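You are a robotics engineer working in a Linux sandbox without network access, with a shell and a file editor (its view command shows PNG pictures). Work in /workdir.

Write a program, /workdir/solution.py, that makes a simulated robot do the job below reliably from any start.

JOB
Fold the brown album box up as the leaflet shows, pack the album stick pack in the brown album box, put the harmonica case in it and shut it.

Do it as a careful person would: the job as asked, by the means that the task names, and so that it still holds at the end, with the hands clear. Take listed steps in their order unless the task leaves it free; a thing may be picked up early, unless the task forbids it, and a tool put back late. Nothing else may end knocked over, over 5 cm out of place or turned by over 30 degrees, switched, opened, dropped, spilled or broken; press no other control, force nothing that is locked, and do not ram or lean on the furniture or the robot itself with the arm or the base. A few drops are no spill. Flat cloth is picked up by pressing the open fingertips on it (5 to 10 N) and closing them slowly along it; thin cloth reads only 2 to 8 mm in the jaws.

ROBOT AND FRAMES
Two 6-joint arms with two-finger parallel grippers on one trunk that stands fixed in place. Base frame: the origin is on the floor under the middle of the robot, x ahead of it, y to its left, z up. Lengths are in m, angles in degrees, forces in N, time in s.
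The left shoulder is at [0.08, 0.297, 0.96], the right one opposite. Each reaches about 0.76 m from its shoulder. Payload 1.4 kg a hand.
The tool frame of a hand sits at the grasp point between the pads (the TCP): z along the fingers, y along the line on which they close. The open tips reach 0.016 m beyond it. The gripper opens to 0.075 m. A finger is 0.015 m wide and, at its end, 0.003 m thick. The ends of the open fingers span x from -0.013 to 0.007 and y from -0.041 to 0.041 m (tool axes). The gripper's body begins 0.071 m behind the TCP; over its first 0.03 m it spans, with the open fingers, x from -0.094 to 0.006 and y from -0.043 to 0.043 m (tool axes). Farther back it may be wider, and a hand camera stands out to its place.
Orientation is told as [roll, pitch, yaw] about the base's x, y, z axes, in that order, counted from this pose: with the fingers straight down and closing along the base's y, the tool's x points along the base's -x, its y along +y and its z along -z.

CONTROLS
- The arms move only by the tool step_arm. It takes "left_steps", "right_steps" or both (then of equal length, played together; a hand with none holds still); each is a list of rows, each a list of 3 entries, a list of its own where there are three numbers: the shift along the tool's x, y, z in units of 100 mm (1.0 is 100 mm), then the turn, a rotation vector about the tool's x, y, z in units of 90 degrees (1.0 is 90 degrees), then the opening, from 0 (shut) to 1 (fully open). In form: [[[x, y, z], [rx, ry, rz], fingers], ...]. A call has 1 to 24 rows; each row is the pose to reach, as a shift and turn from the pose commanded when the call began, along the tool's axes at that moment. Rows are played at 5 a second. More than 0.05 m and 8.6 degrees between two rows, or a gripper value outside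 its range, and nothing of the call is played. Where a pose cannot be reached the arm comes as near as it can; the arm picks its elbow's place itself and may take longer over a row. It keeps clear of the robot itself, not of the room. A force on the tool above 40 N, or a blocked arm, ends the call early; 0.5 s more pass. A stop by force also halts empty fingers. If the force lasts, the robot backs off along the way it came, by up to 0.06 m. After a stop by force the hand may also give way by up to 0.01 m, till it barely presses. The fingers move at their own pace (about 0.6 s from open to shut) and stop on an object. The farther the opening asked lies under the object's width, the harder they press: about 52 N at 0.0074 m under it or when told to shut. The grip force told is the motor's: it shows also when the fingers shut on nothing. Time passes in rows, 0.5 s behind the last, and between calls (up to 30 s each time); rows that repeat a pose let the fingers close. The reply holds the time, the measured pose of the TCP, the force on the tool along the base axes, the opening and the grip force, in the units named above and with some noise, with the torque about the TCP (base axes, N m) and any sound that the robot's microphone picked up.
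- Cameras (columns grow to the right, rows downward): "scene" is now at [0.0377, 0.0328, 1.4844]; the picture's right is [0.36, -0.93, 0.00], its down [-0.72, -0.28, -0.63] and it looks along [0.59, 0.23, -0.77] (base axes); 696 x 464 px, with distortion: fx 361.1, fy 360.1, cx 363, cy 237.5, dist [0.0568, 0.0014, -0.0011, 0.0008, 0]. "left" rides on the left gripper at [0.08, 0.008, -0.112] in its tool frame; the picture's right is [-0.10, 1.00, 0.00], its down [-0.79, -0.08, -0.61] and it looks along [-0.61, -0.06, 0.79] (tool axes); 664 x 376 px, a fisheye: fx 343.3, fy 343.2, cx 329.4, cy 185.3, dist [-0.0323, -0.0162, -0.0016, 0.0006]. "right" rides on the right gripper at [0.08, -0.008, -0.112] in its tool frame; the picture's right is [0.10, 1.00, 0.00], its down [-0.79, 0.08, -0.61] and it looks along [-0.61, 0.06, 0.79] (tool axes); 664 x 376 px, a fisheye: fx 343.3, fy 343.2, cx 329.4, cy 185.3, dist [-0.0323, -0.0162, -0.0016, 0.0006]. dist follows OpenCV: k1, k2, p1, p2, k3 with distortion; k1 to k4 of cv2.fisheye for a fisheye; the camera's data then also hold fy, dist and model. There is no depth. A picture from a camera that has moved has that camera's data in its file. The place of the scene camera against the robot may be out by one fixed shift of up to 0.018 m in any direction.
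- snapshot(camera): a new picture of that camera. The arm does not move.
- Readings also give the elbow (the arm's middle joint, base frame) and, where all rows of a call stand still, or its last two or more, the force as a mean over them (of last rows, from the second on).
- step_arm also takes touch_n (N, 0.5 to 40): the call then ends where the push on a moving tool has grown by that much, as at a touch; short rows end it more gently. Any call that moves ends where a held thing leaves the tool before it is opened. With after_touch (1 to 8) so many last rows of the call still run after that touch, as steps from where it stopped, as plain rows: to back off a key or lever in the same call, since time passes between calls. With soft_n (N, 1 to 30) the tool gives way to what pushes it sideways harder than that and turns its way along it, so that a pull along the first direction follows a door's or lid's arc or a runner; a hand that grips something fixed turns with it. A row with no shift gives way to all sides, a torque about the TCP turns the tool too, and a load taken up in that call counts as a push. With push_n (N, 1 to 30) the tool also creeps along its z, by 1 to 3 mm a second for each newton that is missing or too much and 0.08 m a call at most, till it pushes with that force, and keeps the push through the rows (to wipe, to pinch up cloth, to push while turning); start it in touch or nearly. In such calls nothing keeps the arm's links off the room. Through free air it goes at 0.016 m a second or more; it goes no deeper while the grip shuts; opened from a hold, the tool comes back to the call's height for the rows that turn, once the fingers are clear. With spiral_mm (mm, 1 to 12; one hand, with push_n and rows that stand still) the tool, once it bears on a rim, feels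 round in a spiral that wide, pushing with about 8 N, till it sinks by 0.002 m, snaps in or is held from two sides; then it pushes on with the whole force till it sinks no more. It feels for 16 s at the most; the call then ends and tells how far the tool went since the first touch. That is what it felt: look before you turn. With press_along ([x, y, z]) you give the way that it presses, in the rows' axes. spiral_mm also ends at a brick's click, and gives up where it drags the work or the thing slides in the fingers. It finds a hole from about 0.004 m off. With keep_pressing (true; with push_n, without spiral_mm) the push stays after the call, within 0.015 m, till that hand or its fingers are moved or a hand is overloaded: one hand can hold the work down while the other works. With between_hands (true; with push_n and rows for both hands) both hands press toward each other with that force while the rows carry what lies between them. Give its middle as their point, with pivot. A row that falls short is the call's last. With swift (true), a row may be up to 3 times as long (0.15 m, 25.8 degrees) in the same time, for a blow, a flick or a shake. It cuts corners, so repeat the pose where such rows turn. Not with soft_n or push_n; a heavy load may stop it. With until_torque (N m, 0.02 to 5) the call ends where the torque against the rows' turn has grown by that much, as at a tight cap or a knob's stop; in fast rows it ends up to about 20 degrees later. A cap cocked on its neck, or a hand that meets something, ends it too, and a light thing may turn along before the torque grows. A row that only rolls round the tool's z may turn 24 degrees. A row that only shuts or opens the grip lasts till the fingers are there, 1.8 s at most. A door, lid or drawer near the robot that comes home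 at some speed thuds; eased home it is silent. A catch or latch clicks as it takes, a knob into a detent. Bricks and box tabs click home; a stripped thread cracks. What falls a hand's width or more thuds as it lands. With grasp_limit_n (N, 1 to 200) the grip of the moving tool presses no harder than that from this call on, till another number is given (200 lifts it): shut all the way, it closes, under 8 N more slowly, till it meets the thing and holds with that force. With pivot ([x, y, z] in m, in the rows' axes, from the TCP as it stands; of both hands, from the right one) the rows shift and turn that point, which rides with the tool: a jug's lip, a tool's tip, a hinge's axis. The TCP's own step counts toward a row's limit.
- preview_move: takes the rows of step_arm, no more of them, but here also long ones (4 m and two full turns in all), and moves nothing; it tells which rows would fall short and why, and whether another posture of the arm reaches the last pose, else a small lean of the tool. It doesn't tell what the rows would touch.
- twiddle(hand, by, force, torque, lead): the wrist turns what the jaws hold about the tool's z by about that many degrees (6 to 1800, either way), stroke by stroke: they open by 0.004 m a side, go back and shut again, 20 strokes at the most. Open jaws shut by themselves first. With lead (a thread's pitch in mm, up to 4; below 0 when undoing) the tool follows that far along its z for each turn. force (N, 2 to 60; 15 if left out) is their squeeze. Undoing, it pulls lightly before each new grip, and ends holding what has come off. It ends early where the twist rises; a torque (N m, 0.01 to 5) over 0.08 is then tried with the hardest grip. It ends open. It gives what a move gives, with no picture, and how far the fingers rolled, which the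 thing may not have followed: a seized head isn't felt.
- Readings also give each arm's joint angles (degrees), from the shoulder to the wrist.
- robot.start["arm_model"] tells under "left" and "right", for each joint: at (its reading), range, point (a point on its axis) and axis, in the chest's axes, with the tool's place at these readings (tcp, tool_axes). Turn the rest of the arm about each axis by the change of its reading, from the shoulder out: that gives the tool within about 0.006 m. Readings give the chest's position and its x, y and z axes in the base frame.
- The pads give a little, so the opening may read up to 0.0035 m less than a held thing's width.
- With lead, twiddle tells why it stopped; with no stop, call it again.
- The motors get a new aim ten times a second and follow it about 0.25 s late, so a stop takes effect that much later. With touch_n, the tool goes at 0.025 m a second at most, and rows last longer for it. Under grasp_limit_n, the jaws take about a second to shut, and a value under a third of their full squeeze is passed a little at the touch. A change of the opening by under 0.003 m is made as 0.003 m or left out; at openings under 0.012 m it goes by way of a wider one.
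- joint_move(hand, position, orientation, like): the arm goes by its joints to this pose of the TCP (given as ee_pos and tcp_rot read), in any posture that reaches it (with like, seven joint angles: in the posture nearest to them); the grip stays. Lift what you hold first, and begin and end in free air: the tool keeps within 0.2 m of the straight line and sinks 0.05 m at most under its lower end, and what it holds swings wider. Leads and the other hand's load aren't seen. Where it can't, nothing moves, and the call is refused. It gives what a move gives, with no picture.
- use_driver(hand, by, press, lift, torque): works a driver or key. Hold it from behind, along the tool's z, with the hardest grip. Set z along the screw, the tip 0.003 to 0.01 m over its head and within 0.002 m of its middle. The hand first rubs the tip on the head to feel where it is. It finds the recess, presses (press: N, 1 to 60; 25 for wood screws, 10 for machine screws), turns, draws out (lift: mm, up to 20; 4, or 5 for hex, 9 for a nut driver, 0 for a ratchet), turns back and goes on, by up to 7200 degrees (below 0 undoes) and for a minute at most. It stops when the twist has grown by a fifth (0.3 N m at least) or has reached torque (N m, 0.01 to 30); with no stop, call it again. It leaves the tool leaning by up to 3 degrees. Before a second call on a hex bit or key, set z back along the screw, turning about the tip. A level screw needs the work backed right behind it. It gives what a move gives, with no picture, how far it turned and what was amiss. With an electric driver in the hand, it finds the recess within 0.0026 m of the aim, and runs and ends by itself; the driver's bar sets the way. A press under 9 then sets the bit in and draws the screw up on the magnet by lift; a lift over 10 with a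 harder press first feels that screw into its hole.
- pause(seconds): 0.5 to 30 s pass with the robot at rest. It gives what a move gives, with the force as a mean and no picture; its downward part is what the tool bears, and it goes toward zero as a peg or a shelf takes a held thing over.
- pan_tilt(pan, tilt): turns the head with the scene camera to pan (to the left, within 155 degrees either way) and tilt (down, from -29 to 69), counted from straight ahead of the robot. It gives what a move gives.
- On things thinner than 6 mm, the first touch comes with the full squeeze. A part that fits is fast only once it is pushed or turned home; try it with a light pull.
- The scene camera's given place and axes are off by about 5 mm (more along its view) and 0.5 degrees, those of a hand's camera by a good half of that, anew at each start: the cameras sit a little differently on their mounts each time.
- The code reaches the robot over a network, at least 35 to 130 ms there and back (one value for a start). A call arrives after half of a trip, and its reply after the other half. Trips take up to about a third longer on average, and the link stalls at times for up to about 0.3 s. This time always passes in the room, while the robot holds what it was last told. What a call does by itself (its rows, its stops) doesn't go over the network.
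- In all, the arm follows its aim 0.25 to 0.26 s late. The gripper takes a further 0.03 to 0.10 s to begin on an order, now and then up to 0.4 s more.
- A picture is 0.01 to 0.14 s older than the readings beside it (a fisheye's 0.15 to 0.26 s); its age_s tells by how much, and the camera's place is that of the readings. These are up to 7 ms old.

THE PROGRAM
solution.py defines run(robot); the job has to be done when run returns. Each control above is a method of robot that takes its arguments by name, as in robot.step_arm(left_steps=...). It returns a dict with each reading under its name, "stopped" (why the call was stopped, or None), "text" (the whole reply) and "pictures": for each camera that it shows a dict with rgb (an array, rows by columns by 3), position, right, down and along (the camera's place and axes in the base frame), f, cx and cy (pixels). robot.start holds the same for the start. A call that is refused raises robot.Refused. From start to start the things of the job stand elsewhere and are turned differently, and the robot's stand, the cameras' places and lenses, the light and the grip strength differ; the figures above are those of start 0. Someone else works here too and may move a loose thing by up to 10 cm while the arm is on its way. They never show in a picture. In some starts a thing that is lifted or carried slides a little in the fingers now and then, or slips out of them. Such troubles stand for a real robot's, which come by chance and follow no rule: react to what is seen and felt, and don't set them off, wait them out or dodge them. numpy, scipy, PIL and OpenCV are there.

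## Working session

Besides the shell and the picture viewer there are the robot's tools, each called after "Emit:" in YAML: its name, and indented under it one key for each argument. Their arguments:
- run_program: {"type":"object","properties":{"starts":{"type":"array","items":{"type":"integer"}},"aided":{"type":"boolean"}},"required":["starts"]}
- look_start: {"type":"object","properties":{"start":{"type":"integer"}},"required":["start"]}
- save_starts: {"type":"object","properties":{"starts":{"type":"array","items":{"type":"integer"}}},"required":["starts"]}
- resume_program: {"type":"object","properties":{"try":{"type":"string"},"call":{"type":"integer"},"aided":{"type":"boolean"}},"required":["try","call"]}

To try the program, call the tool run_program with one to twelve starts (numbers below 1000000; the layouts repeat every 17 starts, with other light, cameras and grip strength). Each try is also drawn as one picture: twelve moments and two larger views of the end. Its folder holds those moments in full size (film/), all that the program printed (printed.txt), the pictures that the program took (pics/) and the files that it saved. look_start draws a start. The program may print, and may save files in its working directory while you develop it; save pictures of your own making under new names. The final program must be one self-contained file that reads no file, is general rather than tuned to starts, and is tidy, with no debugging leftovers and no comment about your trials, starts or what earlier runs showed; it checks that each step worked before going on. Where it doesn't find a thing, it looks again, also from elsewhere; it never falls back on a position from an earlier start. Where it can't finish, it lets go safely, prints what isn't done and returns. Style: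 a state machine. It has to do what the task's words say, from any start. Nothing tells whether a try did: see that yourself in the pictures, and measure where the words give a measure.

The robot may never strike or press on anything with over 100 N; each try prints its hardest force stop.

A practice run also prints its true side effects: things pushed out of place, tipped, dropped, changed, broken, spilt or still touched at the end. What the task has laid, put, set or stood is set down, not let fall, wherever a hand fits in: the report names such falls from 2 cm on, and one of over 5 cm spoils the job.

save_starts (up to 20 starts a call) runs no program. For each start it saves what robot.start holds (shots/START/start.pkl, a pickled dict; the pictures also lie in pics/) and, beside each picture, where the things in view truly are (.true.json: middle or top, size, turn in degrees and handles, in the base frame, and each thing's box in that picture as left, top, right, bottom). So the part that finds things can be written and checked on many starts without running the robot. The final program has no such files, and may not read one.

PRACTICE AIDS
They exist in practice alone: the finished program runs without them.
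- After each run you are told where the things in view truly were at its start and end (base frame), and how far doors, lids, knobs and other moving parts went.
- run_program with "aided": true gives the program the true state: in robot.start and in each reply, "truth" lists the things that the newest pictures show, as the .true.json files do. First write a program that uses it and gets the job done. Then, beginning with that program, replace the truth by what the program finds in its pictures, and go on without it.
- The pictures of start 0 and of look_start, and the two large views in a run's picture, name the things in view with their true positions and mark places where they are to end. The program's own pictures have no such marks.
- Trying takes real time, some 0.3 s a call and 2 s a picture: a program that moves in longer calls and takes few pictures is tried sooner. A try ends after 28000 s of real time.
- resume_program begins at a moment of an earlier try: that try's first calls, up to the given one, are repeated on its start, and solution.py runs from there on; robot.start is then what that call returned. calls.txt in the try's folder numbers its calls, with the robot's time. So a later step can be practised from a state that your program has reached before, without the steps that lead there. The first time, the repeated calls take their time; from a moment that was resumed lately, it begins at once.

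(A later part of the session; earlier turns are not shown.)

```bash
cd /workdir/dev; cat > t.py <<'E'
from ck import *
import sys
j=load('/tmp/mock/7/ck0176.bin')
P_=j.planner; role=j.steps['front']
ch=P_.chart(role); fr=CARD.frames((0,0,0),j.belief.angles()); fit=P_.fit(P_.boxes,fr,j.loose)
print(j.belief.box,{k:round(v) for k,v in j.belief.angles().items()})
print('table',j.site.table.place,j.site.table.turn,'leaflet',j.site.leaflet.place,j.site.leaflet.turn)
for it in j.loose: print(it.name,it.footing.place,it.footing.turn)
o=np.argsort(-ch)[:40]
for i in o: print(P_.boxes[i].round(),ch[i].round(1),fit[i].round(),role.best(j.site,[P_.boxes[i]])[1])
E
OMP_NUM_THREADS=1 python3 t.py; grep -h "ROOM.*side [LR]', 48" /tmp/mock/*/log.txt
```

```text
[440.  180.   34.7] {'front': 0, 'top': 0, 'inner': 0, 'back': 0, 'lid': 0, 'flap': 0, 'side L': 86, 'front ear L': 85, 'back ear L': 85, 'wing L': 0, 'side R': 86, 'front ear R': 85, 'back ear R': 85, 'wing R': 0}
table [0.7 0.2 0.7] 0.0 leaflet [0.7 0.2 0.7] 0.0
album stick pack [ 0.4 -0.2  0.7] 145.1376533547029
harmonica case [ 0.5 -0.1  0.7] -93.9737756166968
[ 440. -120.  -19.] 13.7 0.0 (('left', ('side L', 48, -1, 10)), ('right', (-35, -1, -5)))
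[ 440. -100.  -19.] 13.6 0.0 (('left', ('side L', 48, -1, 10)), ('right', (-35, -1, -5)))
[440. -80. -19.] 13.6 0.0 (('left', ('side L', 48, -1, 10)), ('right', (-35, -1, -5)))
[420. -80. -13.] 13.5 0.0 (('left', ('side L', 48, -1, 10)), ('right', (-35, -1, -5)))
[420. -60. -13.] 13.5 0.0 (('left', ('side L', 48, -1, 10)), ('right', (-35, -1, -5)))
[440. -60. -19.] 12.8 0.0 (('left', ('side L', 48, -1, 10)), ('right', (-35, -1, -5)))
[420. -40. -13.] 12.4 0.0 (('left', ('side L', 48, -1, 10)), ('right', (-35, -1, -5)))
[440. -40. -19.] 11.6 0.0 (('left', ('side L', 48, -1, 10)), ('right', (-35, -1, -5)))
[420. -20. -13.] 11.1 0.0 (('left', ('side L', 48, -1, 10)), ('right', (-35, -1, -5)))
[ 460. -120.  -19.] 11.0 0.0 (('left', ('side L', 48, -1, 10)), ('right', (-35, -1, -5)))
[ 420. -120.  -19.] 10.8 0.0 (('left', ('side L', 48, -1, 15)), ('right', (-35, -1, -5)))
[ 420. -100.  -19.] 10.8 0.0 (('left', ('side L', 48, -1, 15)), ('right', (-35, -1, -5)))
[440. -80. -13.] 10.8 0.0 (('left', ('side L', 48, -1, 10)), ('right', (-35, -1, -5)))
[420. -80. -19.] 10.8 0.0 (('left', ('side L', 48, -1, 15)), ('right', (-35, -1, -5)))
[420. -60. -19.] 10.8 0.0 (('left', ('side L', 48, -1, 15)), ('right', (-35, -1, -5)))
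[420. -40. -19.] 10.7 0.0 (('left', ('side L', 48, -1, 15)), ('right', (-35, -1, -5)))
[420. -20. -19.] 10.7 0.0 (('left', ('side L', 48, -1, 10)), ('right', (-35, -1, -5)))
[420.   0. -19.] 10.6 0.0 (('left', ('side L', 48, -1, 10)), ('right', (-35, -1, -5)))
[420.  20. -19.] 10.6 0.0 (('left', ('side L', 48, -1, 10)), ('right', (-35, -1, -5)))
[440. -20. -19.] 10.5 0.0 (('left', ('side L', 48, -1, 10)), ('right', (-35, -1, -5)))
[ 460. -100.  -19.] 10.5 0.0 (('left', ('side L', 48, -1, 10)), ('right', (-35, -1, -5)))
[ 440. -100.  -13.] 10.4 0.0 (('left', ('side L', 48, -1, 10)), ('right', (-35, -1, -5)))
[440. -60. -13.] 10.0 0.0 (('left', ('side L', 48, -1, 10)), ('right', (-35, -1, -5)))
[460. -80. -19.] 9.9 0.0 (('left', ('side L', 48, -1, 10)), ('right', (-35, -1, -5)))
[420.   0. -13.] 9.8 0.0 (('left', ('side L', 48, -1, 10)), ('right', (-35, -1, -5)))
[420. -40.  -7.] 9.5 0.0 (('left', ('side L', 48, -1, 10)), ('right', (-35, -1, -5)))
[420.  40. -19.] 9.5 0.0 (('left', ('side L', 48, -1, 10)), ('right', (-35, -1, -5)))
[ 420. -100.  -13.] 9.3 0.0 (('left', ('side L', 48, -1, 10)), ('right', (-35, -1, -5)))
[440.   0. -19.] 9.2 0.0 (('left', ('side L', 48, -1, 10)), ('right', (-35, -1, -5)))
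[460. -60. -19.] 9.1 0.0 (('left', ('side L', 48, -1, 10)), ('right', (-35, -1, -5)))
[440. -40. -13.] 8.9 0.0 (('left', ('side L', 48, -1, 10)), ('right', (-35, -1, -5)))
[420. -20.  -7.] 8.4 0.0 (('left', ('side L', 48, -1, 10)), ('right', (-35, -1, -5)))
[420.  20. -13.] 8.2 0.0 (('left', ('side L', 48, -1, 10)), ('right', (-35, -1, -5)))
[460. -40. -19.] 8.0 0.0 (('left', ('side L', 48, -1, 10)), ('right', (-35, -1, -5)))
[ 460. -100.  -13.] 7.7 0.0 (('left', ('side L', 48, -1, 10)), ('right', (-35, -1, -5)))
[440.  20. -19.] 7.6 0.0 (('left', ('side L', 48, -1, 10)), ('right', (-35, -1, -5)))
[440. -20. -13.] 7.6 0.0 (('left', ('side L', 48, -1, 10)), ('right', (-35, -1, -5)))
[420.  60. -19.] 7.5 0.0 (('left', ('side L', 48, -1, 10)), ('right', (-35, -1, -5)))
[460. -80. -13.] 6.9 0.0 (('left', ('side L', 48, -1, 10)), ('right', (-35, -1, -5)))
[440. -60.  -7.] 6.8 0.0 (('left', ('side L', 48, -1, 10)), ('right', (-35, -1, -5)))
ROOM [('l', 'side R', 48, -1, 0), ('r', 35, -1, 25)] '8') [380.  180.   28.8]
ROOM [('l', 'side R', 48, -1, 0), ('r', 35, -1, 25)] '14') [360.  240.   22.3]
ROOM [('l', 'side R', 48, -1, 0), ('r', 35, -1, 25)] '10') [380.  200.   25.4]
ROOM [('l', 'side R', 48, -1, 0), ('r', 35, -1, 25)] '10') [360.  160.   18.7]
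ROOM [('l', 'side R', 48, -1, 0), ('r', 35, -1, 25)] '12') [340.  160.   23.2]
ROOM [('l', 'side R', 48, -1, 0), ('r', 35, -1, 25)] '13') [360.  220.   25.3]
ROOM [('l', 'side R', 48, -1, 0), ('r', 35, -1, 25)] '10') [340. 120.  25.]
ROOM [('l', 'side R', 48, -1, 0), ('r', 35, -1, 25)] '15') [320.  140.   32.2]
ROOM [('l', 'side L', 48, -1, 10), ('r', -35, -1, -5)] '7') [420.   80.  -23.3]
ROOM [('l', 'side R', 48, -1, 0), ('r', 35, -1, 25)] '9') [340. 100.  30.]
ROOM [('l', 'side R', 48, -1, 0), ('r', 35, -1, 25)] '18') [320.  160.   33.6]
ROOM [('l', 'side R', 48, -1, 0), ('r', 35, -1, 25)] '17') [320.  140.   35.3]
ROOM [('l', 'side R', 48, -1, 0), ('r', 35, -1, 25)] '18') [320.  160.   33.7]
ROOM [('l', 'side L', 48, -1, 5), ('r', -35, -1, -5)] '5') [420.  100.  -25.4]
ROOM [('l', 'side R', 48, -1, 0), ('r', 35, -1, 25)] '9') [360. 140.  28.]
ROOM [('l', 'side R', 48, -1, 0), ('r', 35, -1, 25)] '8') [380.  180.   29.9]
```

```bash
cd /workdir/dev; cat > t.py <<'E'
from ck import *
import sys
np.set_printoptions(precision=3,suppress=True,linewidth=200)
j=load('/tmp/mock/7/ck0176.bin')
P_=j.planner; role=j.steps['front']
ch=P_.chart(role); fr=CARD.frames((0,0,0),j.belief.angles()); fit=P_.fit(P_.boxes,fr,j.loose)
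print('table',j.site.table.place,j.site.table.turn,TABLE_SIZE,'leaflet',j.site.leaflet.place,j.site.leaflet.turn)
for it in j.loose: print(it.name,it.footing.place,it.footing.turn)
foot=j.site.footing(P_.boxes)*1000
o=[i for i in np.argsort(-ch) if fit[i]>0][:20]
for i in o: print(P_.boxes[i].round(),ch[i].round(1),fit[i].round(),foot[i].round(),role.best(j.site,[P_.boxes[i]])[1])
# free of site
class S(Site):
    def clearance(s,p): return np.maximum(p[..., 0] - PLATFORM[1][0], p[..., 2] - PLATFORM[1][2])
    def inside_edge(s,p): return p[...,0]*0+1
s=S(j.site.table,j.site.leaflet)
boxes=np.array(list(product(np.arange(300,520,20.),np.arange(-120,320,40.),np.arange(-40,70,6.))))
r=role.ratings(s,boxes); best=np.max(list(r.values()),0).reshape(11,11,-1)
print('best over psi; rows x, cols y'); print(best.max(2).round().astype(int)); print(np.arange(-40,70,6)[best.argmax(2)])
for k in range(len(boxes)): pass
E
OMP_NUM_THREADS=1 python3 t.py; for n in 0 1 2 3 4 5 6 7 8 9 10 11 12 13 14 15 16; do python3 - <<E
from ck import *
import glob
j=load(sorted(glob.glob('/tmp/mock/$n/ck*.bin'))[0]); print($n,(j.site.table.place[:2]*1000).round(),(j.site.leaflet.place[:2]*1000).round(),j.site.leaflet.turn,[(it.footing.place[:2]*1000).round() for it in j.loose])
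E
done
```

```text
table [0.695 0.22  0.74 ] 0.0 [0.8   0.935] leaflet [0.685 0.225 0.74 ] 0.0
album stick pack [ 0.4   -0.156  0.74 ] 145.1376533547029
harmonica case [ 0.493 -0.124  0.74 ] -93.9737756166968
[420.  80. -19.] 4.9 6.0 7.0 (('left', ('side L', 48, -1, 5)), ('right', (-35, -1, -5)))
[420. 100. -19.] 0.9 7.0 7.0 (('left', ('side L', 48, -1, 5)), ('right', (-35, -1, -5)))
[400. 240.   5.] 0.4 2.0 2.0 (('left', ('side R', 48, -1, 0)), ('right', (35, -1, 25)))
[420. 180.  -7.] 0.2 19.0 19.0 (('left', ('side R', 48, -1, 0)), ('right', (35, -1, 25)))
[400. 220.   5.] 0.1 2.0 2.0 (('left', ('side R', 48, -1, 0)), ('right', (35, -1, 25)))
[400. 200.  -1.] -0.0 7.0 7.0 (('left', ('side R', 48, -1, 0)), ('right', (35, 1, 25)))
[420. 260.  -1.] -0.1 27.0 27.0 (('left', ('side R', 48, -1, 0)), ('right', (35, 1, 25)))
[400. 260.  -1.] -0.3 7.0 7.0 (('left', ('side R', 48, -1, 0)), ('right', (35, 1, 20)))
[400. 220.  -1.] -0.3 7.0 7.0 (('left', ('side R', 48, -1, 0)), ('right', (35, 1, 20)))
[400. 200.   5.] -0.3 2.0 2.0 (('left', ('side R', 48, -1, 0)), ('right', (35, -1, 25)))
[420. 220.  -1.] -0.5 27.0 27.0 (('left', ('side R', 48, -1, 0)), ('right', (35, 1, 25)))
[420. 140. -19.] -0.6 7.0 7.0 (('left', ('side R', 48, -1, 15)), ('right', (-35, 1, 5)))
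[420. 240.  -1.] -0.8 27.0 27.0 (('left', ('side R', 48, -1, 0)), ('right', (35, 1, 20)))
[440. 240.  -1.] -1.0 47.0 47.0 (('left', ('side R', 48, -1, 0)), ('right', (35, 1, 25)))
[420. 180. -19.] -1.2 7.0 7.0 (('left', ('side R', 48, -1, 0)), ('right', (35, -1, 25)))
[420. 160. -19.] -1.2 7.0 7.0 (('left', ('side R', 48, -1, 0)), ('right', (35, -1, 25)))
[420. 200. -19.] -1.2 7.0 7.0 (('left', ('side R', 48, -1, 0)), ('right', (35, -1, 25)))
[420. 220.  11.] -1.3 15.0 15.0 (('left', ('side R', 48, -1, 0)), ('right', (35, -1, 25)))
[420. 200.  -7.] -1.5 19.0 19.0 (('left', ('side R', 48, -1, 0)), ('right', (35, -1, 25)))
[420. 220.  -7.] -1.6 19.0 19.0 (('left', ('side R', 48, -1, 0)), ('right', (35, -1, 25)))
best over psi; rows x, cols y
[[-20 -14  -5   8  13  18  18  18  18  18   7]
 [-14  -7  -4   7  11  16  18  18  18  18   5]
 [-11  -1  -2   2   9  14  15  17  18  18   2]
 [ -7   0   0   1   2   6  10  13  13  14  -3]
 [ -1   4   5   8   6   4   4   8  10  10  -5]
 [ 11  11  11  11  11   6   0   0   5   4  -4]
 [ 14  14  14  11   9   7  -2  -1  -1  -1  -9]
 [ 16  14  14  13   8   5  -6  -6  -4  -5 -11]
 [ 14  14  12  10   6  -2  -8 -14 -10  -9 -12]
 [ 14  13  11   6   3  -7  -9 -26 -28 -26 -31]
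 [ 10   9   7   4  -4  -9 -21 -40 -48 -39 -42]]
[[ 56  56  50  50  44  44  44  44  44  44  38]
 [ 62   2  56  56  50  50  50  50  50  44  32]
 [-10  -4  -4  62  56  56  50  50  50  38  20]
 [-10 -10  14  -4  -4  50  50  50  44  14   8]
 [-10 -16 -10 -10 -10 -16  50  44  14  14   2]
 [-22 -16 -22 -28 -28 -28 -22 -16  14  14   2]
 [-40 -34 -34 -28 -28 -22 -28 -28   2  14   8]
 [-40 -34 -28 -28 -28 -28 -34 -22 -10   2   8]
 [-40 -34 -28 -28 -28 -28 -22 -10 -16  -4   8]
 [-34 -34 -34 -34 -34 -34 -22  -4 -16  -4   8]
 [-34 -34 -34 -34 -40 -28 -28  -4 -16 -10   2]]
0 [500. 400.] [490. 400.] 44.0 [array([536., -22.]), array([630.,  45.])]
1 [625. 290.] [615. 290.] 45.0 [array([ 724., -161.]), array([721., -33.])]
2 [445. 335.] [440. 330.] 46.0 [array([ 518., -142.]), array([611.,  -5.])]
3 [500. 250.] [485. 250.] 45.0 [array([ 524., -173.]), array([634., -52.])]
4 [440. 330.] [430. 330.] 46.0 [array([523., -51.]), array([614.,   7.])]
5 [480. 270.] [470. 270.] 45.0 [array([ 591., -169.]), array([639., -85.])]
6 [690. 230.] [680. 230.] 0.0 [array([ 395., -156.]), array([550., -95.])]
7 [695. 220.] [685. 225.] 0.0 [array([ 400., -156.]), array([ 493., -124.])]
8 [470. 350.] [465. 350.] 45.0 [array([499., -77.]), array([596.,  61.])]
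9 [585. 330.] [570. 325.] 44.0 [array([680., -92.]), array([687.,  21.])]
10 [640. 270.] [635. 275.] 0.0 [array([ 411., -119.]), array([540., -67.])]
11 [510. 385.] [505. 385.] 45.0 [array([ 562., -104.]), array([652.,  46.])]
12 [465. 360.] [460. 355.] 45.0 [array([532., -52.]), array([626.,  52.])]
13 [555. 370.] [505. 405.] 43.0 [array([560.,  11.]), array([663.,  79.])]
14 [550. 275.] [535. 275.] 44.0 [array([ 565., -152.]), array([692., -72.])]
15 [505. 250.] [490. 245.] 45.0 [array([ 553., -229.]), array([ 587., -100.])]
16 [690. 215.] [680. 220.] 0.0 [array([ 455., -163.]), array([ 553., -166.])]
```

```bash
cd /workdir/dev; cat > t.py <<'E'
from ck import *
import sys
np.set_printoptions(precision=1,suppress=True,linewidth=200)
j=load('/tmp/mock/7/ck0176.bin')
role=j.steps['front']
def explain(box,a,b):
    box=np.array([box],float); print('box',box[0],a,b,'foot',j.site.footing(box)*1000,'fit',j.planner.fit(box,CARD.frames((0,0,0),j.belief.angles()),j.loose))
    d=role.duets[0]; A,B=(('left',a),),(('right',b),)
    for hand,st in (('left',d.roles[0].strokes[A]),('right',d.roles[1].strokes[B])):
        print('  ',hand,np.array([j.site.room(hand,[p],box)[0] for p in st.outline]),'cost',st.cost)
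    print('   gap',d.room[A,B],'elbow',d.elbow_room(A,B,box))
    d=role.duets[1]; r=d.ratings(j.site,box); s=sorted([(v[0],k[0]) for k,v in r.items() if k[1]==B[0]])[::-1][:2]; print('   sequels',s)
    if s:
        A=(s[0][1],); print('  ',np.array([j.site.room('left',[p],box)[0] for p in d.roles[0].strokes[A].outline]),'gap',d.room[A,B],'elbow',d.elbow_room(A,B,box))
explain((420,80,-19),('side L',48,-1,5),(-35,-1,-5))
explain((420,120,-19),('side L',48,-1,5),(-35,-1,-5))
explain((420,180,-7),('side R',48,-1,0),(35,-1,25))
explain((420,220,11),('side R',48,-1,0),(35,-1,25))
explain((420,220,0),('side R',48,-1,0),(35,1,25))
explain((420,220,0),('side R',48,-1,0),(35,1,10))
E
OMP_NUM_THREADS=1 python3 t.py; sed -n 1,183p src/10_geom.py | grep -n "def joint_room" -A25
```

```text
box [420.  80. -19.] ('side L', 48, -1, 5) (-35, -1, -5) foot [7.1] fit [4.9]
   left [25.  25.  18.2] cost 1.0
   right [ 5.6 25.  25.  25.  25.  13.7 24.3] cost 5.166666666666667
   gap 5.173153399766372 elbow [100.5]
   sequels [(np.float64(4.491612025243528), ('left', (-75, -70, 35))), (np.float64(1.8181800426997472), ('left', (-75, -90, 35)))]
   [25.  13.6] gap 12.47162445185194 elbow [80.8]
box [420. 120. -19.] ('side L', 48, -1, 5) (-35, -1, -5) foot [7.1] fit [7.1]
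   left [25.  25.   9.5] cost 1.0
   right [-8.2 25.  24.  25.  25.  -9.8  6.5] cost 5.166666666666667
   gap 5.173153399766372 elbow [100.5]
   sequels [(np.float64(-9.806681335480905), ('left', (-75, -70, 35))), (np.float64(-9.806681335480905), ('left', (-75, -90, 35)))]
   [25.  13.6] gap 12.47162445185194 elbow [89.1]
box [420. 180.  -7.] ('side R', 48, -1, 0) (35, -1, 25) foot [19.2] fit [19.2]
   left [21.3 25.  21.8] cost 0.0
   right [25. 25. 25. 25. 25. 25. 25.] cost 11.833333333333334
   gap 24.426777307300142 elbow [23.4]
   sequels [(np.float64(-0.28178620584412784), ('left', (75, -90, 5))), (np.float64(-9.300193186569174), ('left', (75, -70, 5)))]
   [-0.3 13.6] gap 8.656242427008937 elbow [-25.4]
box [420. 220.  11.] ('side R', 48, -1, 0) (35, -1, 25) foot [14.6] fit [14.6]
   left [24.9 25.  25. ] cost 0.0
   right [14.3 25.  25.  25.  25.  15.2 25. ] cost 11.833333333333334
   gap 24.426777307300142 elbow [51.6]
   sequels [(np.float64(-1.5751805981322633), ('left', (75, -90, 5))), (np.float64(-8.931864166525486), ('left', (75, -70, 5)))]
   [-1.6 13.1] gap 8.656242427008937 elbow [-6.5]
box [420. 220.   0.] ('side R', 48, -1, 0) (35, 1, 25) foot [28.4] fit [28.4]
   left [23.8 25.  22.3] cost 0.0
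   right [-0.8 -2.4  0.8  2.9  0.8  0.4 -0. ] cost 110.83333333333333
   gap 25.9227777849448 elbow [74.9]
   sequels [(np.float64(-2.3703768002066994), ('left', (75, -70, 5))), (np.float64(-2.3703768002066994), ('left', (75, -90, 5)))]
   [-1.8 12.8] gap 18.39836389646214 elbow [10.5]
box [420. 220.   0.] ('side R', 48, -1, 0) (35, 1, 10) foot [28.4] fit [28.4]
   left [23.8 25.  22.3] cost 0.0
   right [-3.2 -8.8 -3.2 -1.7 -2.5 -1.9 -2.4] cost 6.833333333333334
   gap -1.9422066941121447 elbow [44.9]
   sequels [(np.float64(-56.218829046111416), ('left', (75, -90, 25))), (np.float64(-65.8118127879691), ('left', (75, -70, 25)))]
   [-56.2 -46.1] gap 12.623544399789854 elbow [-49.7]
161:def joint_room(hand, p, R):
162-    """How far poses are from the arm's limits (degrees or mm, whichever is less)."""
163-    q, slack = inverse(hand, p, R)
164-    return np.minimum(np.minimum(q - JOINT_LOW, JOINT_HIGH - q).min(-1), slack)
165-
166-
167-def limb_points(hand, p, R):
168-    """Points along the arm, from its upper part to the wrist, at many tool poses."""
169-    q = inverse(hand, p, R)[0][..., None]
170-    ahead, dip = EX * cos(q[..., 0, :]) + EY * sin(q[..., 0, :]), q[..., 1:4, :].sum(-2) - 90
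171-    elbow = ROOT[hand] + ahead * (0.02 + UPPER * sin(q[..., 1, :])) + EZ * UPPER * cos(q[..., 1, :])
172-    wrist = p - 0.1663 * R[..., 2] - 0.044 * R[..., 0]
173-    knuckle = wrist - 0.074 * (ahead * cos(dip) - EZ * sin(dip))
174-    return np.stack([(ROOT[hand] + elbow) / 2, elbow, (elbow + knuckle) / 2, knuckle, wrist], -2)
175-
176-
177-def gravity_torque(hand, q):
178-    p, R, points, axes = forward(hand, q)
179-    middles = np.array([(points[1] + points[2]) / 2, (points[2] + points[3]) / 2, points[4],
180-                        points[5] + axes[5] * 0.04, p + R @ (-0.04, 0, -0.1)])
181-    masses = np.triu(np.tile([1.2, 1.0, 0.45, 0.4, 0.7], (6, 1)), -1)
182-    arms = masses @ middles - masses.sum(1)[:, None] * points
183-    return 9.81 * (arms[:, 0] * axes[:, 1] - arms[:, 1] * axes[:, 0])
```

```bash
cd /workdir/dev; grep -n "def facing" -A8 src/10_geom.py; cat > t.py <<'E'
from ck import *
import sys,lib
np.set_printoptions(precision=1,suppress=True,linewidth=200)
class Pr(Presser):
    WAYS = ((-75, 75), (-90, -70), range(5, 50, 10),(0,20))
    def __init__(self, frames, x, heading, lean, stoop):
        self.at = on_card(frames, x, 5 - HALF_Y, WALL + 4)
        self.R = frames[0][0] @ rot(EY * np.sign(x) * lean) @ facing(heading,stoop)
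        self.cost = lean / 15 + abs(heading + 90) / 7+stoop/5
for n in (7,6,16,10):
    f=[l for l in open(f'/tmp/mock/{n}/log.txt') if l.startswith('== front 0')][0].split()[4]
    j=load(f'/tmp/mock/{n}/ck{int(f):04d}.bin')
    role=Relay(Role(["left"], Pitcher, *Pitcher.WAYS), Role(["left"], Pr, *Pr.WAYS), Role(["right"], Roller, *Roller.WAYS))
    P_=j.planner;ch=P_.chart(role); fr=CARD.frames((0,0,0),j.belief.angles()); fit=P_.fit(P_.boxes,fr,j.loose)
    o=[i for i in np.argsort(-ch) if fit[i]>6][:8]
    print(n)
    for i in o:
        c=role.best(j.site,[P_.boxes[i]])[1]; print(P_.boxes[i].round(),ch[i].round(1),fit[i].round(),c,role.sequels(j.site,P_.boxes[i],c[1])[:2])
E
OMP_NUM_THREADS=1 python3 t.py
```

```text
71:def facing(heading, lean=0, roll=0):
72-    """Tool axes with the fingers down, leaning forward by this much, and rolled about them."""
73-    return rot(EZ * heading) @ rot(-EY * lean) @ rot(EZ * roll) @ DOWN
74-
75-
76-class Camera:
77-    """A lens at a place; the rows of `axes` are the picture's right, down and along."""
78-
79-    def __init__(self, picture, place, axes, lens=(0, 0, 0)):
7
[420. 200.  17.] 8.8 9.0 (('left', ('side R', 48, -1, 0)), ('right', (35, -1, 25))) [(75, -70, 15, 20), (75, -90, 5, 20)]
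[400. 200.  -1.] 8.7 7.0 (('left', ('side R', 48, -1, 0)), ('right', (35, -1, 25))) [(75, -70, 15, 20), (75, -90, 5, 20)]
[420. 180.  17.] 8.3 9.0 (('left', ('side R', 48, -1, 10)), ('right', (35, -1, 20))) [(75, -70, 15, 20), (75, -90, 15, 20)]
[400. 180.  -1.] 8.2 7.0 (('left', ('side R', 48, -1, 10)), ('right', (35, -1, 20))) [(75, -70, 15, 20), (75, -90, 15, 20)]
[440. 160.  35.] 7.8 19.0 (('left', ('side R', 48, -1, 5)), ('right', (35, -1, 25))) [(75, -90, 5, 20), (75, -70, 15, 20)]
[420. 160.  17.] 7.7 9.0 (('left', ('side R', 48, -1, 5)), ('right', (35, -1, 25))) [(75, -90, 5, 20), (75, -70, 15, 20)]
[440. 140.  35.] 7.7 8.0 (('left', ('side R', 48, -1, 5)), ('right', (35, -1, 25))) [(75, -90, 5, 20), (75, -70, 15, 20)]
[420. 140.  17.] 7.7 9.0 (('left', ('side R', 48, -1, 5)), ('right', (35, -1, 25))) [(75, -90, 5, 20), (75, -70, 15, 20)]
6
[420. 200.  29.] 14.7 6.0 (('left', ('side R', 48, -1, 0)), ('right', (35, -1, 25))) [(75, -70, 15, 20), (75, -90, 15, 20)]
[420. 180.  29.] 14.6 7.0 (('left', ('side R', 48, -1, 0)), ('right', (35, -1, 25))) [(75, -70, 15, 20), (75, -90, 15, 20)]
[420. 160.  29.] 14.0 7.0 (('left', ('side R', 48, -1, 10)), ('right', (35, -1, 20))) [(75, -70, 15, 20), (75, -90, 15, 20)]
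[420. 200.  23.] 11.5 9.0 (('left', ('side R', 48, -1, 0)), ('right', (35, -1, 25))) [(75, -70, 15, 20), (75, -90, 5, 20)]
[420. 180.  23.] 11.0 10.0 (('left', ('side R', 48, -1, 0)), ('right', (35, -1, 25))) [(75, -70, 15, 20), (75, -90, 5, 20)]
[400. 220.   5.] 10.4 6.0 (('left', ('side R', 48, -1, 0)), ('right', (35, -1, 25))) [(75, -70, 15, 20), (75, -90, 5, 20)]
[420. 140.  29.] 10.3 7.0 (('left', ('side R', 48, -1, 10)), ('right', (35, -1, 20))) [(75, -70, 15, 20), (75, -90, 15, 20)]
[400. 200.   5.] 10.2 6.0 (('left', ('side R', 48, -1, 10)), ('right', (35, -1, 20))) [(75, -70, 15, 20), (75, -90, 15, 20)]
16
[420. 200.  25.] 12.6 8.0 (('left', ('side R', 48, -1, 0)), ('right', (35, -1, 25))) [(75, -70, 15, 20), (75, -90, 5, 20)]
[420. 180.  25.] 12.2 8.0 (('left', ('side R', 48, -1, 0)), ('right', (35, -1, 25))) [(75, -70, 15, 20), (75, -90, 5, 20)]
[420. 160.  25.] 11.0 8.0 (('left', ('side R', 48, -1, 10)), ('right', (35, -1, 20))) [(75, -70, 15, 20), (75, -90, 15, 20)]
[420. 200.  19.] 9.4 12.0 (('left', ('side R', 48, -1, 0)), ('right', (35, -1, 25))) [(75, -70, 15, 20), (75, -90, 5, 20)]
[400. 220.   1.] 9.1 12.0 (('left', ('side R', 48, -1, 0)), ('right', (35, -1, 25))) [(75, -70, 15, 20), (75, -90, 5, 20)]
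[400. 200.   1.] 9.1 12.0 (('left', ('side R', 48, -1, 0)), ('right', (35, -1, 25))) [(75, -70, 15, 20), (75, -90, 5, 20)]
[420. 180.  19.] 9.0 12.0 (('left', ('side R', 48, -1, 0)), ('right', (35, -1, 25))) [(75, -70, 15, 20), (75, -90, 5, 20)]
[400. 180.   1.] 8.6 12.0 (('left', ('side R', 48, -1, 10)), ('right', (35, -1, 20))) [(75, -70, 15, 20), (75, -90, 15, 20)]
10
[380. 160.  37.] 19.3 14.0 (('left', ('side R', 48, -1, 10)), ('right', (35, -1, 20))) [(75, -90, 15, 20), (75, -70, 25, 20)]
[380. 180.  37.] 19.3 14.0 (('left', ('side R', 48, -1, 10)), ('right', (35, -1, 20))) [(75, -90, 15, 20), (75, -70, 25, 20)]
[380. 140.  37.] 19.3 8.0 (('left', ('side R', 48, -1, 10)), ('right', (35, -1, 20))) [(75, -90, 15, 20), (75, -70, 25, 20)]
[380. 140.  31.] 19.3 10.0 (('left', ('side R', 48, -1, 10)), ('right', (35, -1, 20))) [(75, -90, 15, 20), (75, -70, 15, 20)]
[380. 160.  31.] 19.3 15.0 (('left', ('side R', 48, -1, 10)), ('right', (35, -1, 20))) [(75, -90, 15, 20), (75, -70, 15, 20)]
[380. 180.  31.] 19.3 15.0 (('left', ('side R', 48, -1, 10)), ('right', (35, -1, 20))) [(75, -90, 15, 20), (75, -70, 15, 20)]
[400. 140.  37.] 19.3 8.0 (('left', ('side R', 48, -1, 10)), ('right', (35, -1, 20))) [(75, -90, 15, 20), (75, -70, 15, 20)]
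[400. 160.  37.] 19.3 24.0 (('left', ('side R', 48, -1, 10)), ('right', (35, -1, 20))) [(75, -90, 15, 20), (75, -70, 15, 20)]
```

```bash
cd /workdir/dev; cat > e1.py <<'E'
from ed import *
edit('55_strokes.py',
("""    WAYS = ((-75, 75), (-90, -70), range(5, 50, 10))

    def __init__(self, frames, x, heading, lean):""","""    WAYS = ((-75, 75), (-90, -70), range(5, 50, 10), (0, 20))

    def __init__(self, frames, x, heading, lean, stoop):"""),
("""@ facing(heading)
        self.cost = lean / 15 + abs(heading + 90) / 7""","""@ facing(heading, stoop)
        self.cost = lean / 15 + abs(heading + 90) / 7 + stoop / 5"""))
E
python3 e1.py; ls ../runs/078_start40/*.bin | head -30; grep "^==" ../runs/078_start40/log.txt | tail -22; cat embed.py; cat mk.sh; cat mockall.sh
```

```text
../runs/078_start40/ck0022.bin
../runs/078_start40/ck0035.bin
../runs/078_start40/ck0046.bin
../runs/078_start40/ck0056.bin
../runs/078_start40/ck0069.bin
../runs/078_start40/ck0079.bin
../runs/078_start40/ck0089.bin
../runs/078_start40/ck0114.bin
../runs/078_start40/ck0125.bin
../runs/078_start40/ck0139.bin
../runs/078_start40/ck0160.bin
../runs/078_start40/ck0175.bin
../runs/078_start40/ck0186.bin
../runs/078_start40/ck0200.bin
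../runs/078_start40/ck0211.bin
../runs/078_start40/ck0222.bin
../runs/078_start40/ck0244.bin
../runs/078_start40/ck0254.bin
../runs/078_start40/ck0276.bin
../runs/078_start40/ck0286.bin
../runs/078_start40/ck0308.bin
../runs/078_start40/ck0319.bin
../runs/078_start40/ck0330.bin
../runs/078_start40/ck0341.bin
../runs/078_start40/ck0390.bin
../runs/078_start40/ck0393.bin
../runs/078_start40/ck0436.bin
../runs/078_start40/ck0437.bin
../runs/078_start40/ck0483.bin
../runs/078_start40/ck0487.bin
== sides 12 call 186 t=378 
== sides 13 call 200 t=404 
== sides 14 call 211 t=423 
== sides 15 call 222 t=442 
== sides 16 call 244 t=478 
== sides 17 call 254 t=502 
== sides 18 call 276 t=544 
== sides 19 call 286 t=572 
== ears 0 call 286 t=572 sL=80 sR=81
== ears 1 call 308 t=623 
== ears 2 call 319 t=656 
== ears 3 call 330 t=690 
== ears 4 call 341 t=724 
== front 0 call 341 t=724 beL=92 beR=91 feL=85 feR=86 sL=81 sR=81
== seam 0 call 390 t=819 back=6 beL=92 beR=91 front=72 feL=87 feR=87 inner=41 sL=82 sR=85 top=66
== front 1 call 393 t=821 
== seam 1 call 436 t=918 
== front 2 call 437 t=918 
== seam 2 call 483 t=1014 
== front 3 call 487 t=1021 
== seam 3 call 533 t=1109 
== front 4 call 537 t=1115 
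"""embed.py RUN:CALL ... -> st.py with the checkpoints"""
import sys,glob,base64,pickle
o=''
for a in sys.argv[1:]:
    r,c=a.split(':'); run=sorted(glob.glob('/workdir/runs/%s*'%r) if '_' not in r else glob.glob('/workdir/runs/%s'%r.replace('_','_start')))[-1]
    t,p,b=pickle.load(open(f'{run}/ck{int(c):04d}.bin','rb')); o+='CKS[(%r, %r)] = %r\n'%(t,float(p[0]),base64.b64encode(b)); print(run.split('/')[-1],c,len(b))
open('/workdir/dev/st.py','w').write(o)
#!/bin/bash
# mk.sh [extra files]: library + dbg + extras -> solution.py and dev/lib.py
cd /workdir/dev; cat src/[1-7]*.py dbg.py > lib.py; cat lib.py "$@" > ../solution.py; python3 -m py_compile ../solution.py; rm -rf ../__pycache__
cd /workdir/dev; (python3 mock.py 0 1 2 3 4 5 6 7 8 > /tmp/a.txt & python3 mock.py 9 10 11 12 13 14 15 16 > /tmp/b.txt; wait); cat /tmp/a.txt /tmp/b.txt | cut -c1-100 | grep -v "^The box\|^mock"; for n in $(seq 0 16); do echo "$(grep -h "^mock $n " /tmp/a.txt /tmp/b.txt | cut -d' ' -f2,4,8,10): s$(grep -c 'take\b' /tmp/mock/$n/log.txt) f$(grep -c '== fetch' /tmp/mock/$n/log.txt) $(grep ROOM /tmp/mock/$n/log.txt | uniq | grep -o "'[-0-9]*')" | tr -d "')" | tr '\n' ' ')"; done
```

```bash
cd /workdir/dev; for s in 29 33 36 37 39 42 43 44 30; do echo $s; grep "GUESS" ../runs/078_start$s/log.txt | tail -3 | cut -c1-260; done; python3 embed.py 078_38:491 078_38:531 078_37:513 078_39:518 078_44:527 078_30:559 078_41:173 078_40:341 078_42:411 078_29:464; ./mk.sh st.py
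```

```text
29
263 GUESS r ok 0.97 front=89/89 top=89/85 inner=90/94 back=3/-1 [341.9 171.6  23.2]
513 GUESS r ok 0.89 back=87/88 lid=93/95 flap=95/83 [475.2  -5.5  26.9]
525 GUESS s ok 1.00 back=86/88 lid=91/95 flap=88/83 [476.   -6.4  26.6]
33
467 GUESS r ok 0.95 front=89/89 top=90/85 inner=90/94 back=6/6 [418.1  43.  -16.9]
724 GUESS r ok 0.98 back=84/88 lid=96/95 flap=88/85 [499.7   2.1  31.2]
736 GUESS s ok 1.00 back=87/88 lid=87/95 flap=88/85 [498.7   0.3  31.1]
36
226 GUESS r ok 0.94 front=88/89 top=89/84 inner=90/95 back=3/-0 [317.7  95.9  29.5]
512 GUESS r ok 0.98 back=84/88 lid=95/95 flap=88/85 [ 461.1 -108.8   23.3]
524 GUESS s ok 0.92 back=86/88 lid=92/95 flap=88/85 [ 460.4 -114.3   23.2]
37
539 GUESS s ok 0.82 back=8/9 lid=0/-2 flap=50/54 [ 505.5 -190.7   21.9]
595 GUESS r ok 0.90 back=90/88 lid=90/95 flap=95/85 [ 517.5 -122.4   22.3]
607 GUESS s ok 0.91 back=96/88 lid=83/95 flap=95/85 [ 519.4 -122.    22.5]
39
545 GUESS s ok 0.84 back=7/13 lid=6/1 flap=56/54 [ 501.3 -191.6   21.5]
599 GUESS r ok 0.99 back=87/88 lid=92/95 flap=88/85 [ 516.7 -131.6   19.8]
611 GUESS s ok 0.99 back=94/88 lid=85/95 flap=95/85 [ 517.1 -128.8   20.6]
42
218 GUESS r ok 0.97 front=89/89 top=90/84 inner=90/95 back=3/-0 [339.  151.   22.4]
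460 GUESS r ok 0.95 back=88/88 lid=91/95 flap=88/85 [475.2 -21.4  28. ]
472 GUESS s ok 0.91 back=86/88 lid=91/95 flap=63/85 [474.2 -20.6  27.9]
43
283 GUESS r ok 0.95 front=89/89 top=89/84 inner=90/96 back=7/7 [357.7 186.4  23.2]
513 GUESS r ok 0.85 back=86/88 lid=94/95 flap=95/84 [483.7  72.7  20.3]
525 GUESS s ok 0.92 back=93/88 lid=85/95 flap=88/84 [481.5  75.   20.7]
44
564 GUESS s ok 0.91 back=5/10 lid=27/22 flap=55/54 [410.9 -19.8  11.5]
607 GUESS r ok 0.97 back=85/88 lid=93/95 flap=88/85 [412.7 -25.2  11.4]
619 GUESS s ok 0.99 back=85/88 lid=93/95 flap=88/85 [411.8 -25.5  11.5]
30
664 GUESS s ok 0.77 back=19/12 lid=-1/4 flap=58/54 [552.4 -71.7  17.8]
720 GUESS r ok 1.00 back=86/87 lid=88/87 flap=89/91 [541.  -10.1  18.2]
732 GUESS s ok 1.00 back=88/87 lid=87/87 flap=88/91 [539.9 -12.5  18.4]
078_start38 491 128868
078_start38 531 128929
078_start37 513 150033
078_start39 518 142128
078_start44 527 171931
078_start30 559 147305
078_start41 173 70896
078_start40 341 188031
078_start42 411 122784
078_start29 464 145757
```

Emit:
resume_program:
  try: "078_start38"
  call: 491
  aided: true

```text
start 38: the program ran to its end; ended at 1202 s after 67 calls; force stops 2, the hardest at 40 N; side effects: none; picture: runs/081_start38/film.png
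truly, at the start (base frame, m): brown album box middle [0.345, 0.139, 0.741], turned 53.0 degrees; album stick pack middle [0.515, -0.06, 0.749], turned 87.0 degrees; brown album box inside top [0.344, 0.14, 0.743], turned 53.0 degrees; harmonica case middle [0.607, -0.002, 0.751], turned -37.0 degrees; brown album box back wall middle [0.26, 0.204, 0.741], turned to -0.0 degrees (shut 90.0, open 0.0); brown album box right back ear middle [0.334, 0.299, 0.741], turned to 0.0 degrees (shut 90.0, open 0.0); brown album box right side middle [0.418, 0.235, 0.741], turned to 0.0 degrees (shut 90.0, open 0.0); album box leaflet middle [0.495, 0.389, 0.873], turned -45.0 degrees; brown album box lid middle [0.18, 0.265, 0.741], turned to 0.0 degrees (shut 90.0, open 0.0); brown album box right lid wing middle [0.245, 0.355, 0.741], turned to 0.0 degrees (shut 90.0, open 0.0); brown album box left back ear middle [0.187, 0.107, 0.741], turned to 0.0 degrees (shut 90.0, open 0.0); brown album box left side middle [0.271, 0.043, 0.741], turned to 0.0 degrees (shut 90.0, open 0.0); brown album box front wall middle [0.429, 0.075, 0.741], turned to -0.0 degrees (shut 90.0, open 0.0); brown album box right front ear middle [0.504, 0.17, 0.741], turned to -0.0 degrees (shut 90.0, open 0.0); brown album box left lid wing middle [0.11, 0.179, 0.741], turned to 0.0 degrees (shut 90.0, open 0.0); brown album box wall top middle [0.451, 0.058, 0.741], turned to -0.0 degrees (shut 90.0, open 0.0)
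truly, at the end (base frame, m): brown album box middle [0.48, -0.079, 0.741], turned 30.0 degrees; album stick pack middle [0.442, -0.101, 0.752], turned 121.0 degrees; brown album box inside top [0.48, -0.077, 0.743], turned 30.0 degrees; harmonica case middle [0.51, -0.06, 0.754], turned 120.0 degrees; album box leaflet middle [0.495, 0.389, 0.873], turned -45.0 degrees; shirt basket middle [0.032, 0.771, 0.785], turned -135.0 degrees
truly, parts that move: brown album box back wall turns from 90 (shut) to 0 (open) degrees: -0 at the start, -1.2 to 90.5 on the way, 87.6 at the end; brown album box right back ear turns from 90 (shut) to 0 (open) degrees: 0 at the start, -13.4 to 157.6 on the way, 89.4 at the end; brown album box right side turns from 90 (shut) to 0 (open) degrees: 0 at the start, 0 to 141.1 on the way, 89.7 at the end; brown album box lid turns from 90 (shut) to 0 (open) degrees: 0 at the start, -1.1 to 94.9 on the way, 94.9 at the end; brown album box right lid wing turns from 90 (shut) to 0 (open) degrees: 0 at the start, 0 to 155.9 on the way, 91.4 at the end; brown album box left back ear turns from 90 (shut) to 0 (open) degrees: 0 at the start, -17.4 to 157.8 on the way, 89.4 at the end; brown album box left side turns from 90 (shut) to 0 (open) degrees: 0 at the start, 0 to 143.9 on the way, 89.9 at the end; brown album box front wall turns from 90 (shut) to 0 (open) degrees: -0 at the start, -0 to 90.9 on the way, 89.4 at the end
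The box is folded, packed and shut.
```

Emit:
resume_program:
  try: "078_start30"
  call: 559
  aided: true

```text
start 30: the program ran to its end; ended at 1696 s after 216 calls; force stops 1, the hardest at 40 N; side effects: none; picture: runs/082_start30/film.png
truly, at the start (base frame, m): brown album box middle [0.414, 0.234, 0.741], turned 37.0 degrees; album stick pack middle [0.547, 0.004, 0.749], turned 61.0 degrees; brown album box inside top [0.413, 0.235, 0.743], turned 37.0 degrees; harmonica case middle [0.652, 0.072, 0.751], turned -22.0 degrees; brown album box left back ear middle [0.254, 0.244, 0.741], turned to 0.0 degrees (shut 90.0, open 0.0); brown album box back wall middle [0.35, 0.318, 0.741], turned to -0.0 degrees (shut 90.0, open 0.0); brown album box left side middle [0.318, 0.16, 0.741], turned to 0.0 degrees (shut 90.0, open 0.0); brown album box left lid wing middle [0.199, 0.334, 0.741], turned to 0.0 degrees (shut 90.0, open 0.0); brown album box lid middle [0.289, 0.399, 0.741], turned to 0.0 degrees (shut 90.0, open 0.0); brown album box right back ear middle [0.446, 0.391, 0.741], turned to 0.0 degrees (shut 90.0, open 0.0); brown album box left front ear middle [0.383, 0.075, 0.741], turned to -0.0 degrees (shut 90.0, open 0.0); brown album box front wall middle [0.479, 0.149, 0.741], turned to -0.0 degrees (shut 90.0, open 0.0); brown album box right side middle [0.511, 0.307, 0.741], turned to 0.0 degrees (shut 90.0, open 0.0); brown album box right lid wing middle [0.375, 0.468, 0.741], turned to 0.0 degrees (shut 90.0, open 0.0); brown album box lid flap middle [0.23, 0.475, 0.741], turned to 0.0 degrees (shut 90.0, open 0.0); brown album box wall top middle [0.496, 0.127, 0.741], turned to -0.0 degrees (shut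 90.0, open 0.0)
truly, at the end (base frame, m): brown album box middle [0.554, 0.005, 0.741], turned 21.0 degrees; album stick pack middle [0.524, -0.039, 0.752], turned 111.0 degrees; brown album box inside top [0.554, 0.007, 0.743], turned 21.0 degrees; harmonica case middle [0.6, 0.003, 0.754], turned -68.0 degrees; album box leaflet middle [0.57, 0.464, 0.873], turned -46.0 degrees; teal band t-shirt middle [0.112, 0.846, 0.776], its own corners (two of the hem, then the upper outer ends) [[0.053, 0.899, 0.745], [0.109, 0.853, 0.745], [0.077, 0.741, 0.745], [0.127, 0.939, 0.745]], the middle of its top edge [0.155, 0.77, 0.749], 21% lying open; shirt basket middle [0.103, 0.841, 0.785], turned -135.0 degrees
truly, parts that move: brown album box left back ear turns from 90 (shut) to 0 (open) degrees: 0 at the start, -6.9 to 153.8 on the way, 89.4 at the end; brown album box back wall turns from 90 (shut) to 0 (open) degrees: -0 at the start, -1.5 to 90.5 on the way, 87 at the end; brown album box left side turns from 90 (shut) to 0 (open) degrees: 0 at the start, 0 to 139.2 on the way, 90.4 at the end; brown album box left lid wing turns from 90 (shut) to 0 (open) degrees: 0 at the start, 0 to 172 on the way, 101.5 at the end; brown album box lid turns from 90 (shut) to 0 (open) degrees: 0 at the start, -4 to 87.1 on the way, 86.9 at the end; brown album box right back ear turns from 90 (shut) to 0 (open) degrees: 0 at the start, -5 to 158.4 on the way, 89.4 at the end; brown album box left front ear turns from 90 (shut) to 0 (open) degrees: -0 at the start, -6.8 to 143.4 on the way, 89.6 at the end; brown album box front wall turns from 90 (shut) to 0 (open) degrees: -0 at the start, -0 to 91.4 on the way, 89.4 at the end
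The box is folded, packed and shut.
```

Emit:
resume_program:
  try: "078_start40"
  call: 341
  aided: true

```text
start 40: the program ran to its end; ended at 1168 s after 233 calls; force stops 1, the hardest at 40 N; side effects: none; picture: runs/083_start40/film.png
truly, at the start (base frame, m): brown album box middle [0.461, 0.149, 0.741], turned -7.0 degrees; album stick pack middle [0.399, -0.164, 0.749], turned -86.0 degrees; brown album box inside top [0.461, 0.151, 0.743], turned -7.0 degrees; harmonica case middle [0.554, -0.102, 0.751], turned -162.0 degrees; brown album box left side middle [0.341, 0.164, 0.741], turned to 0.0 degrees (shut 90.0, open 0.0); brown album box left back ear middle [0.353, 0.269, 0.741], turned to 0.0 degrees (shut 90.0, open 0.0); brown album box left front ear middle [0.328, 0.057, 0.741], turned to -0.0 degrees (shut 90.0, open 0.0); brown album box back wall middle [0.474, 0.255, 0.741], turned to -0.0 degrees (shut 90.0, open 0.0); brown album box front wall middle [0.448, 0.044, 0.741], turned to -0.0 degrees (shut 90.0, open 0.0); brown album box wall top middle [0.445, 0.016, 0.741], turned to -0.0 degrees (shut 90.0, open 0.0); brown album box left lid wing middle [0.376, 0.371, 0.741], turned to 0.0 degrees (shut 90.0, open 0.0); brown album box inner wall middle [0.441, -0.011, 0.741], turned to 0.0 degrees (shut 90.0, open 0.0); brown album box lid middle [0.486, 0.355, 0.741], turned to 0.0 degrees (shut 90.0, open 0.0); brown album box right side middle [0.581, 0.135, 0.741], turned to 0.0 degrees (shut 90.0, open 0.0); brown album box right back ear middle [0.594, 0.24, 0.741], turned to 0.0 degrees (shut 90.0, open 0.0); brown album box right front ear middle [0.568, 0.028, 0.741], turned to -0.0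 degrees (shut 90.0, open 0.0)
truly, at the end (base frame, m): brown album box middle [0.419, 0.185, 0.741], turned 24.0 degrees; album stick pack middle [0.399, -0.164, 0.749], turned -86.0 degrees; brown album box inside top [0.418, 0.187, 0.743], turned 24.0 degrees; harmonica case middle [0.554, -0.102, 0.751], turned -162.0 degrees; brown album box lid flap middle [0.295, 0.461, 0.767], turned to 0.0 degrees (shut 90.0, open 0.0); brown album box left lid wing middle [0.232, 0.331, 0.757], turned to 0.2 degrees (shut 90.0, open 0.0); brown album box lid middle [0.335, 0.373, 0.756], turned to -1.2 degrees (shut 90.0, open 0.0); brown album box right lid wing middle [0.434, 0.421, 0.757], turned to 1.4 degrees (shut 90.0, open 0.0); brown album box back wall middle [0.376, 0.282, 0.745], turned to 7.5 degrees (shut 90.0, open 0.0); brown album box left back ear middle [0.324, 0.227, 0.766], turned to 91.6 degrees (shut 90.0, open 0.0); brown album box right back ear middle [0.451, 0.284, 0.766], turned to 90.9 degrees (shut 90.0, open 0.0)
truly, parts that move: brown album box left side turns from 90 (shut) to 0 (open) degrees: 0 at the start, 0 to 136.6 on the way, 89.1 at the end; brown album box left back ear turns from 90 (shut) to 0 (open) degrees: 0 at the start, -5.7 to 158.7 on the way, 91.6 at the end; brown album box left front ear turns from 90 (shut) to 0 (open) degrees: -0 at the start, -5.7 to 148.3 on the way, 89.6 at the end; brown album box back wall turns from 90 (shut) to 0 (open) degrees: -0 at the start, -1.6 to 25.6 on the way, 7.5 at the end; brown album box front wall turns from 90 (shut) to 0 (open) degrees: -0 at the start, -0 to 91.3 on the way, 89.4 at the end; brown album box wall top turns from 90 (shut) to 0 (open) degrees: -0 at the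 start, -0.1 to 95.2 on the way, 85 at the end; brown album box left lid wing turns from 90 (shut) to 0 (open) degrees: 0 at the start, 0 to 0.2 on the way, 0.2 at the end; brown album box inner wall turns from 90 (shut) to 0 (open) degrees: 0 at the start, 0 to 109.3 on the way, 94.2 at the end
Stopped, as it did not come right in several tries. Not done: pack the items; draw an item nearer; fold the lid's wings and flap; bring the lid over; tuck the flap in and press the lid shut; make sure that the lid stays shut.
```

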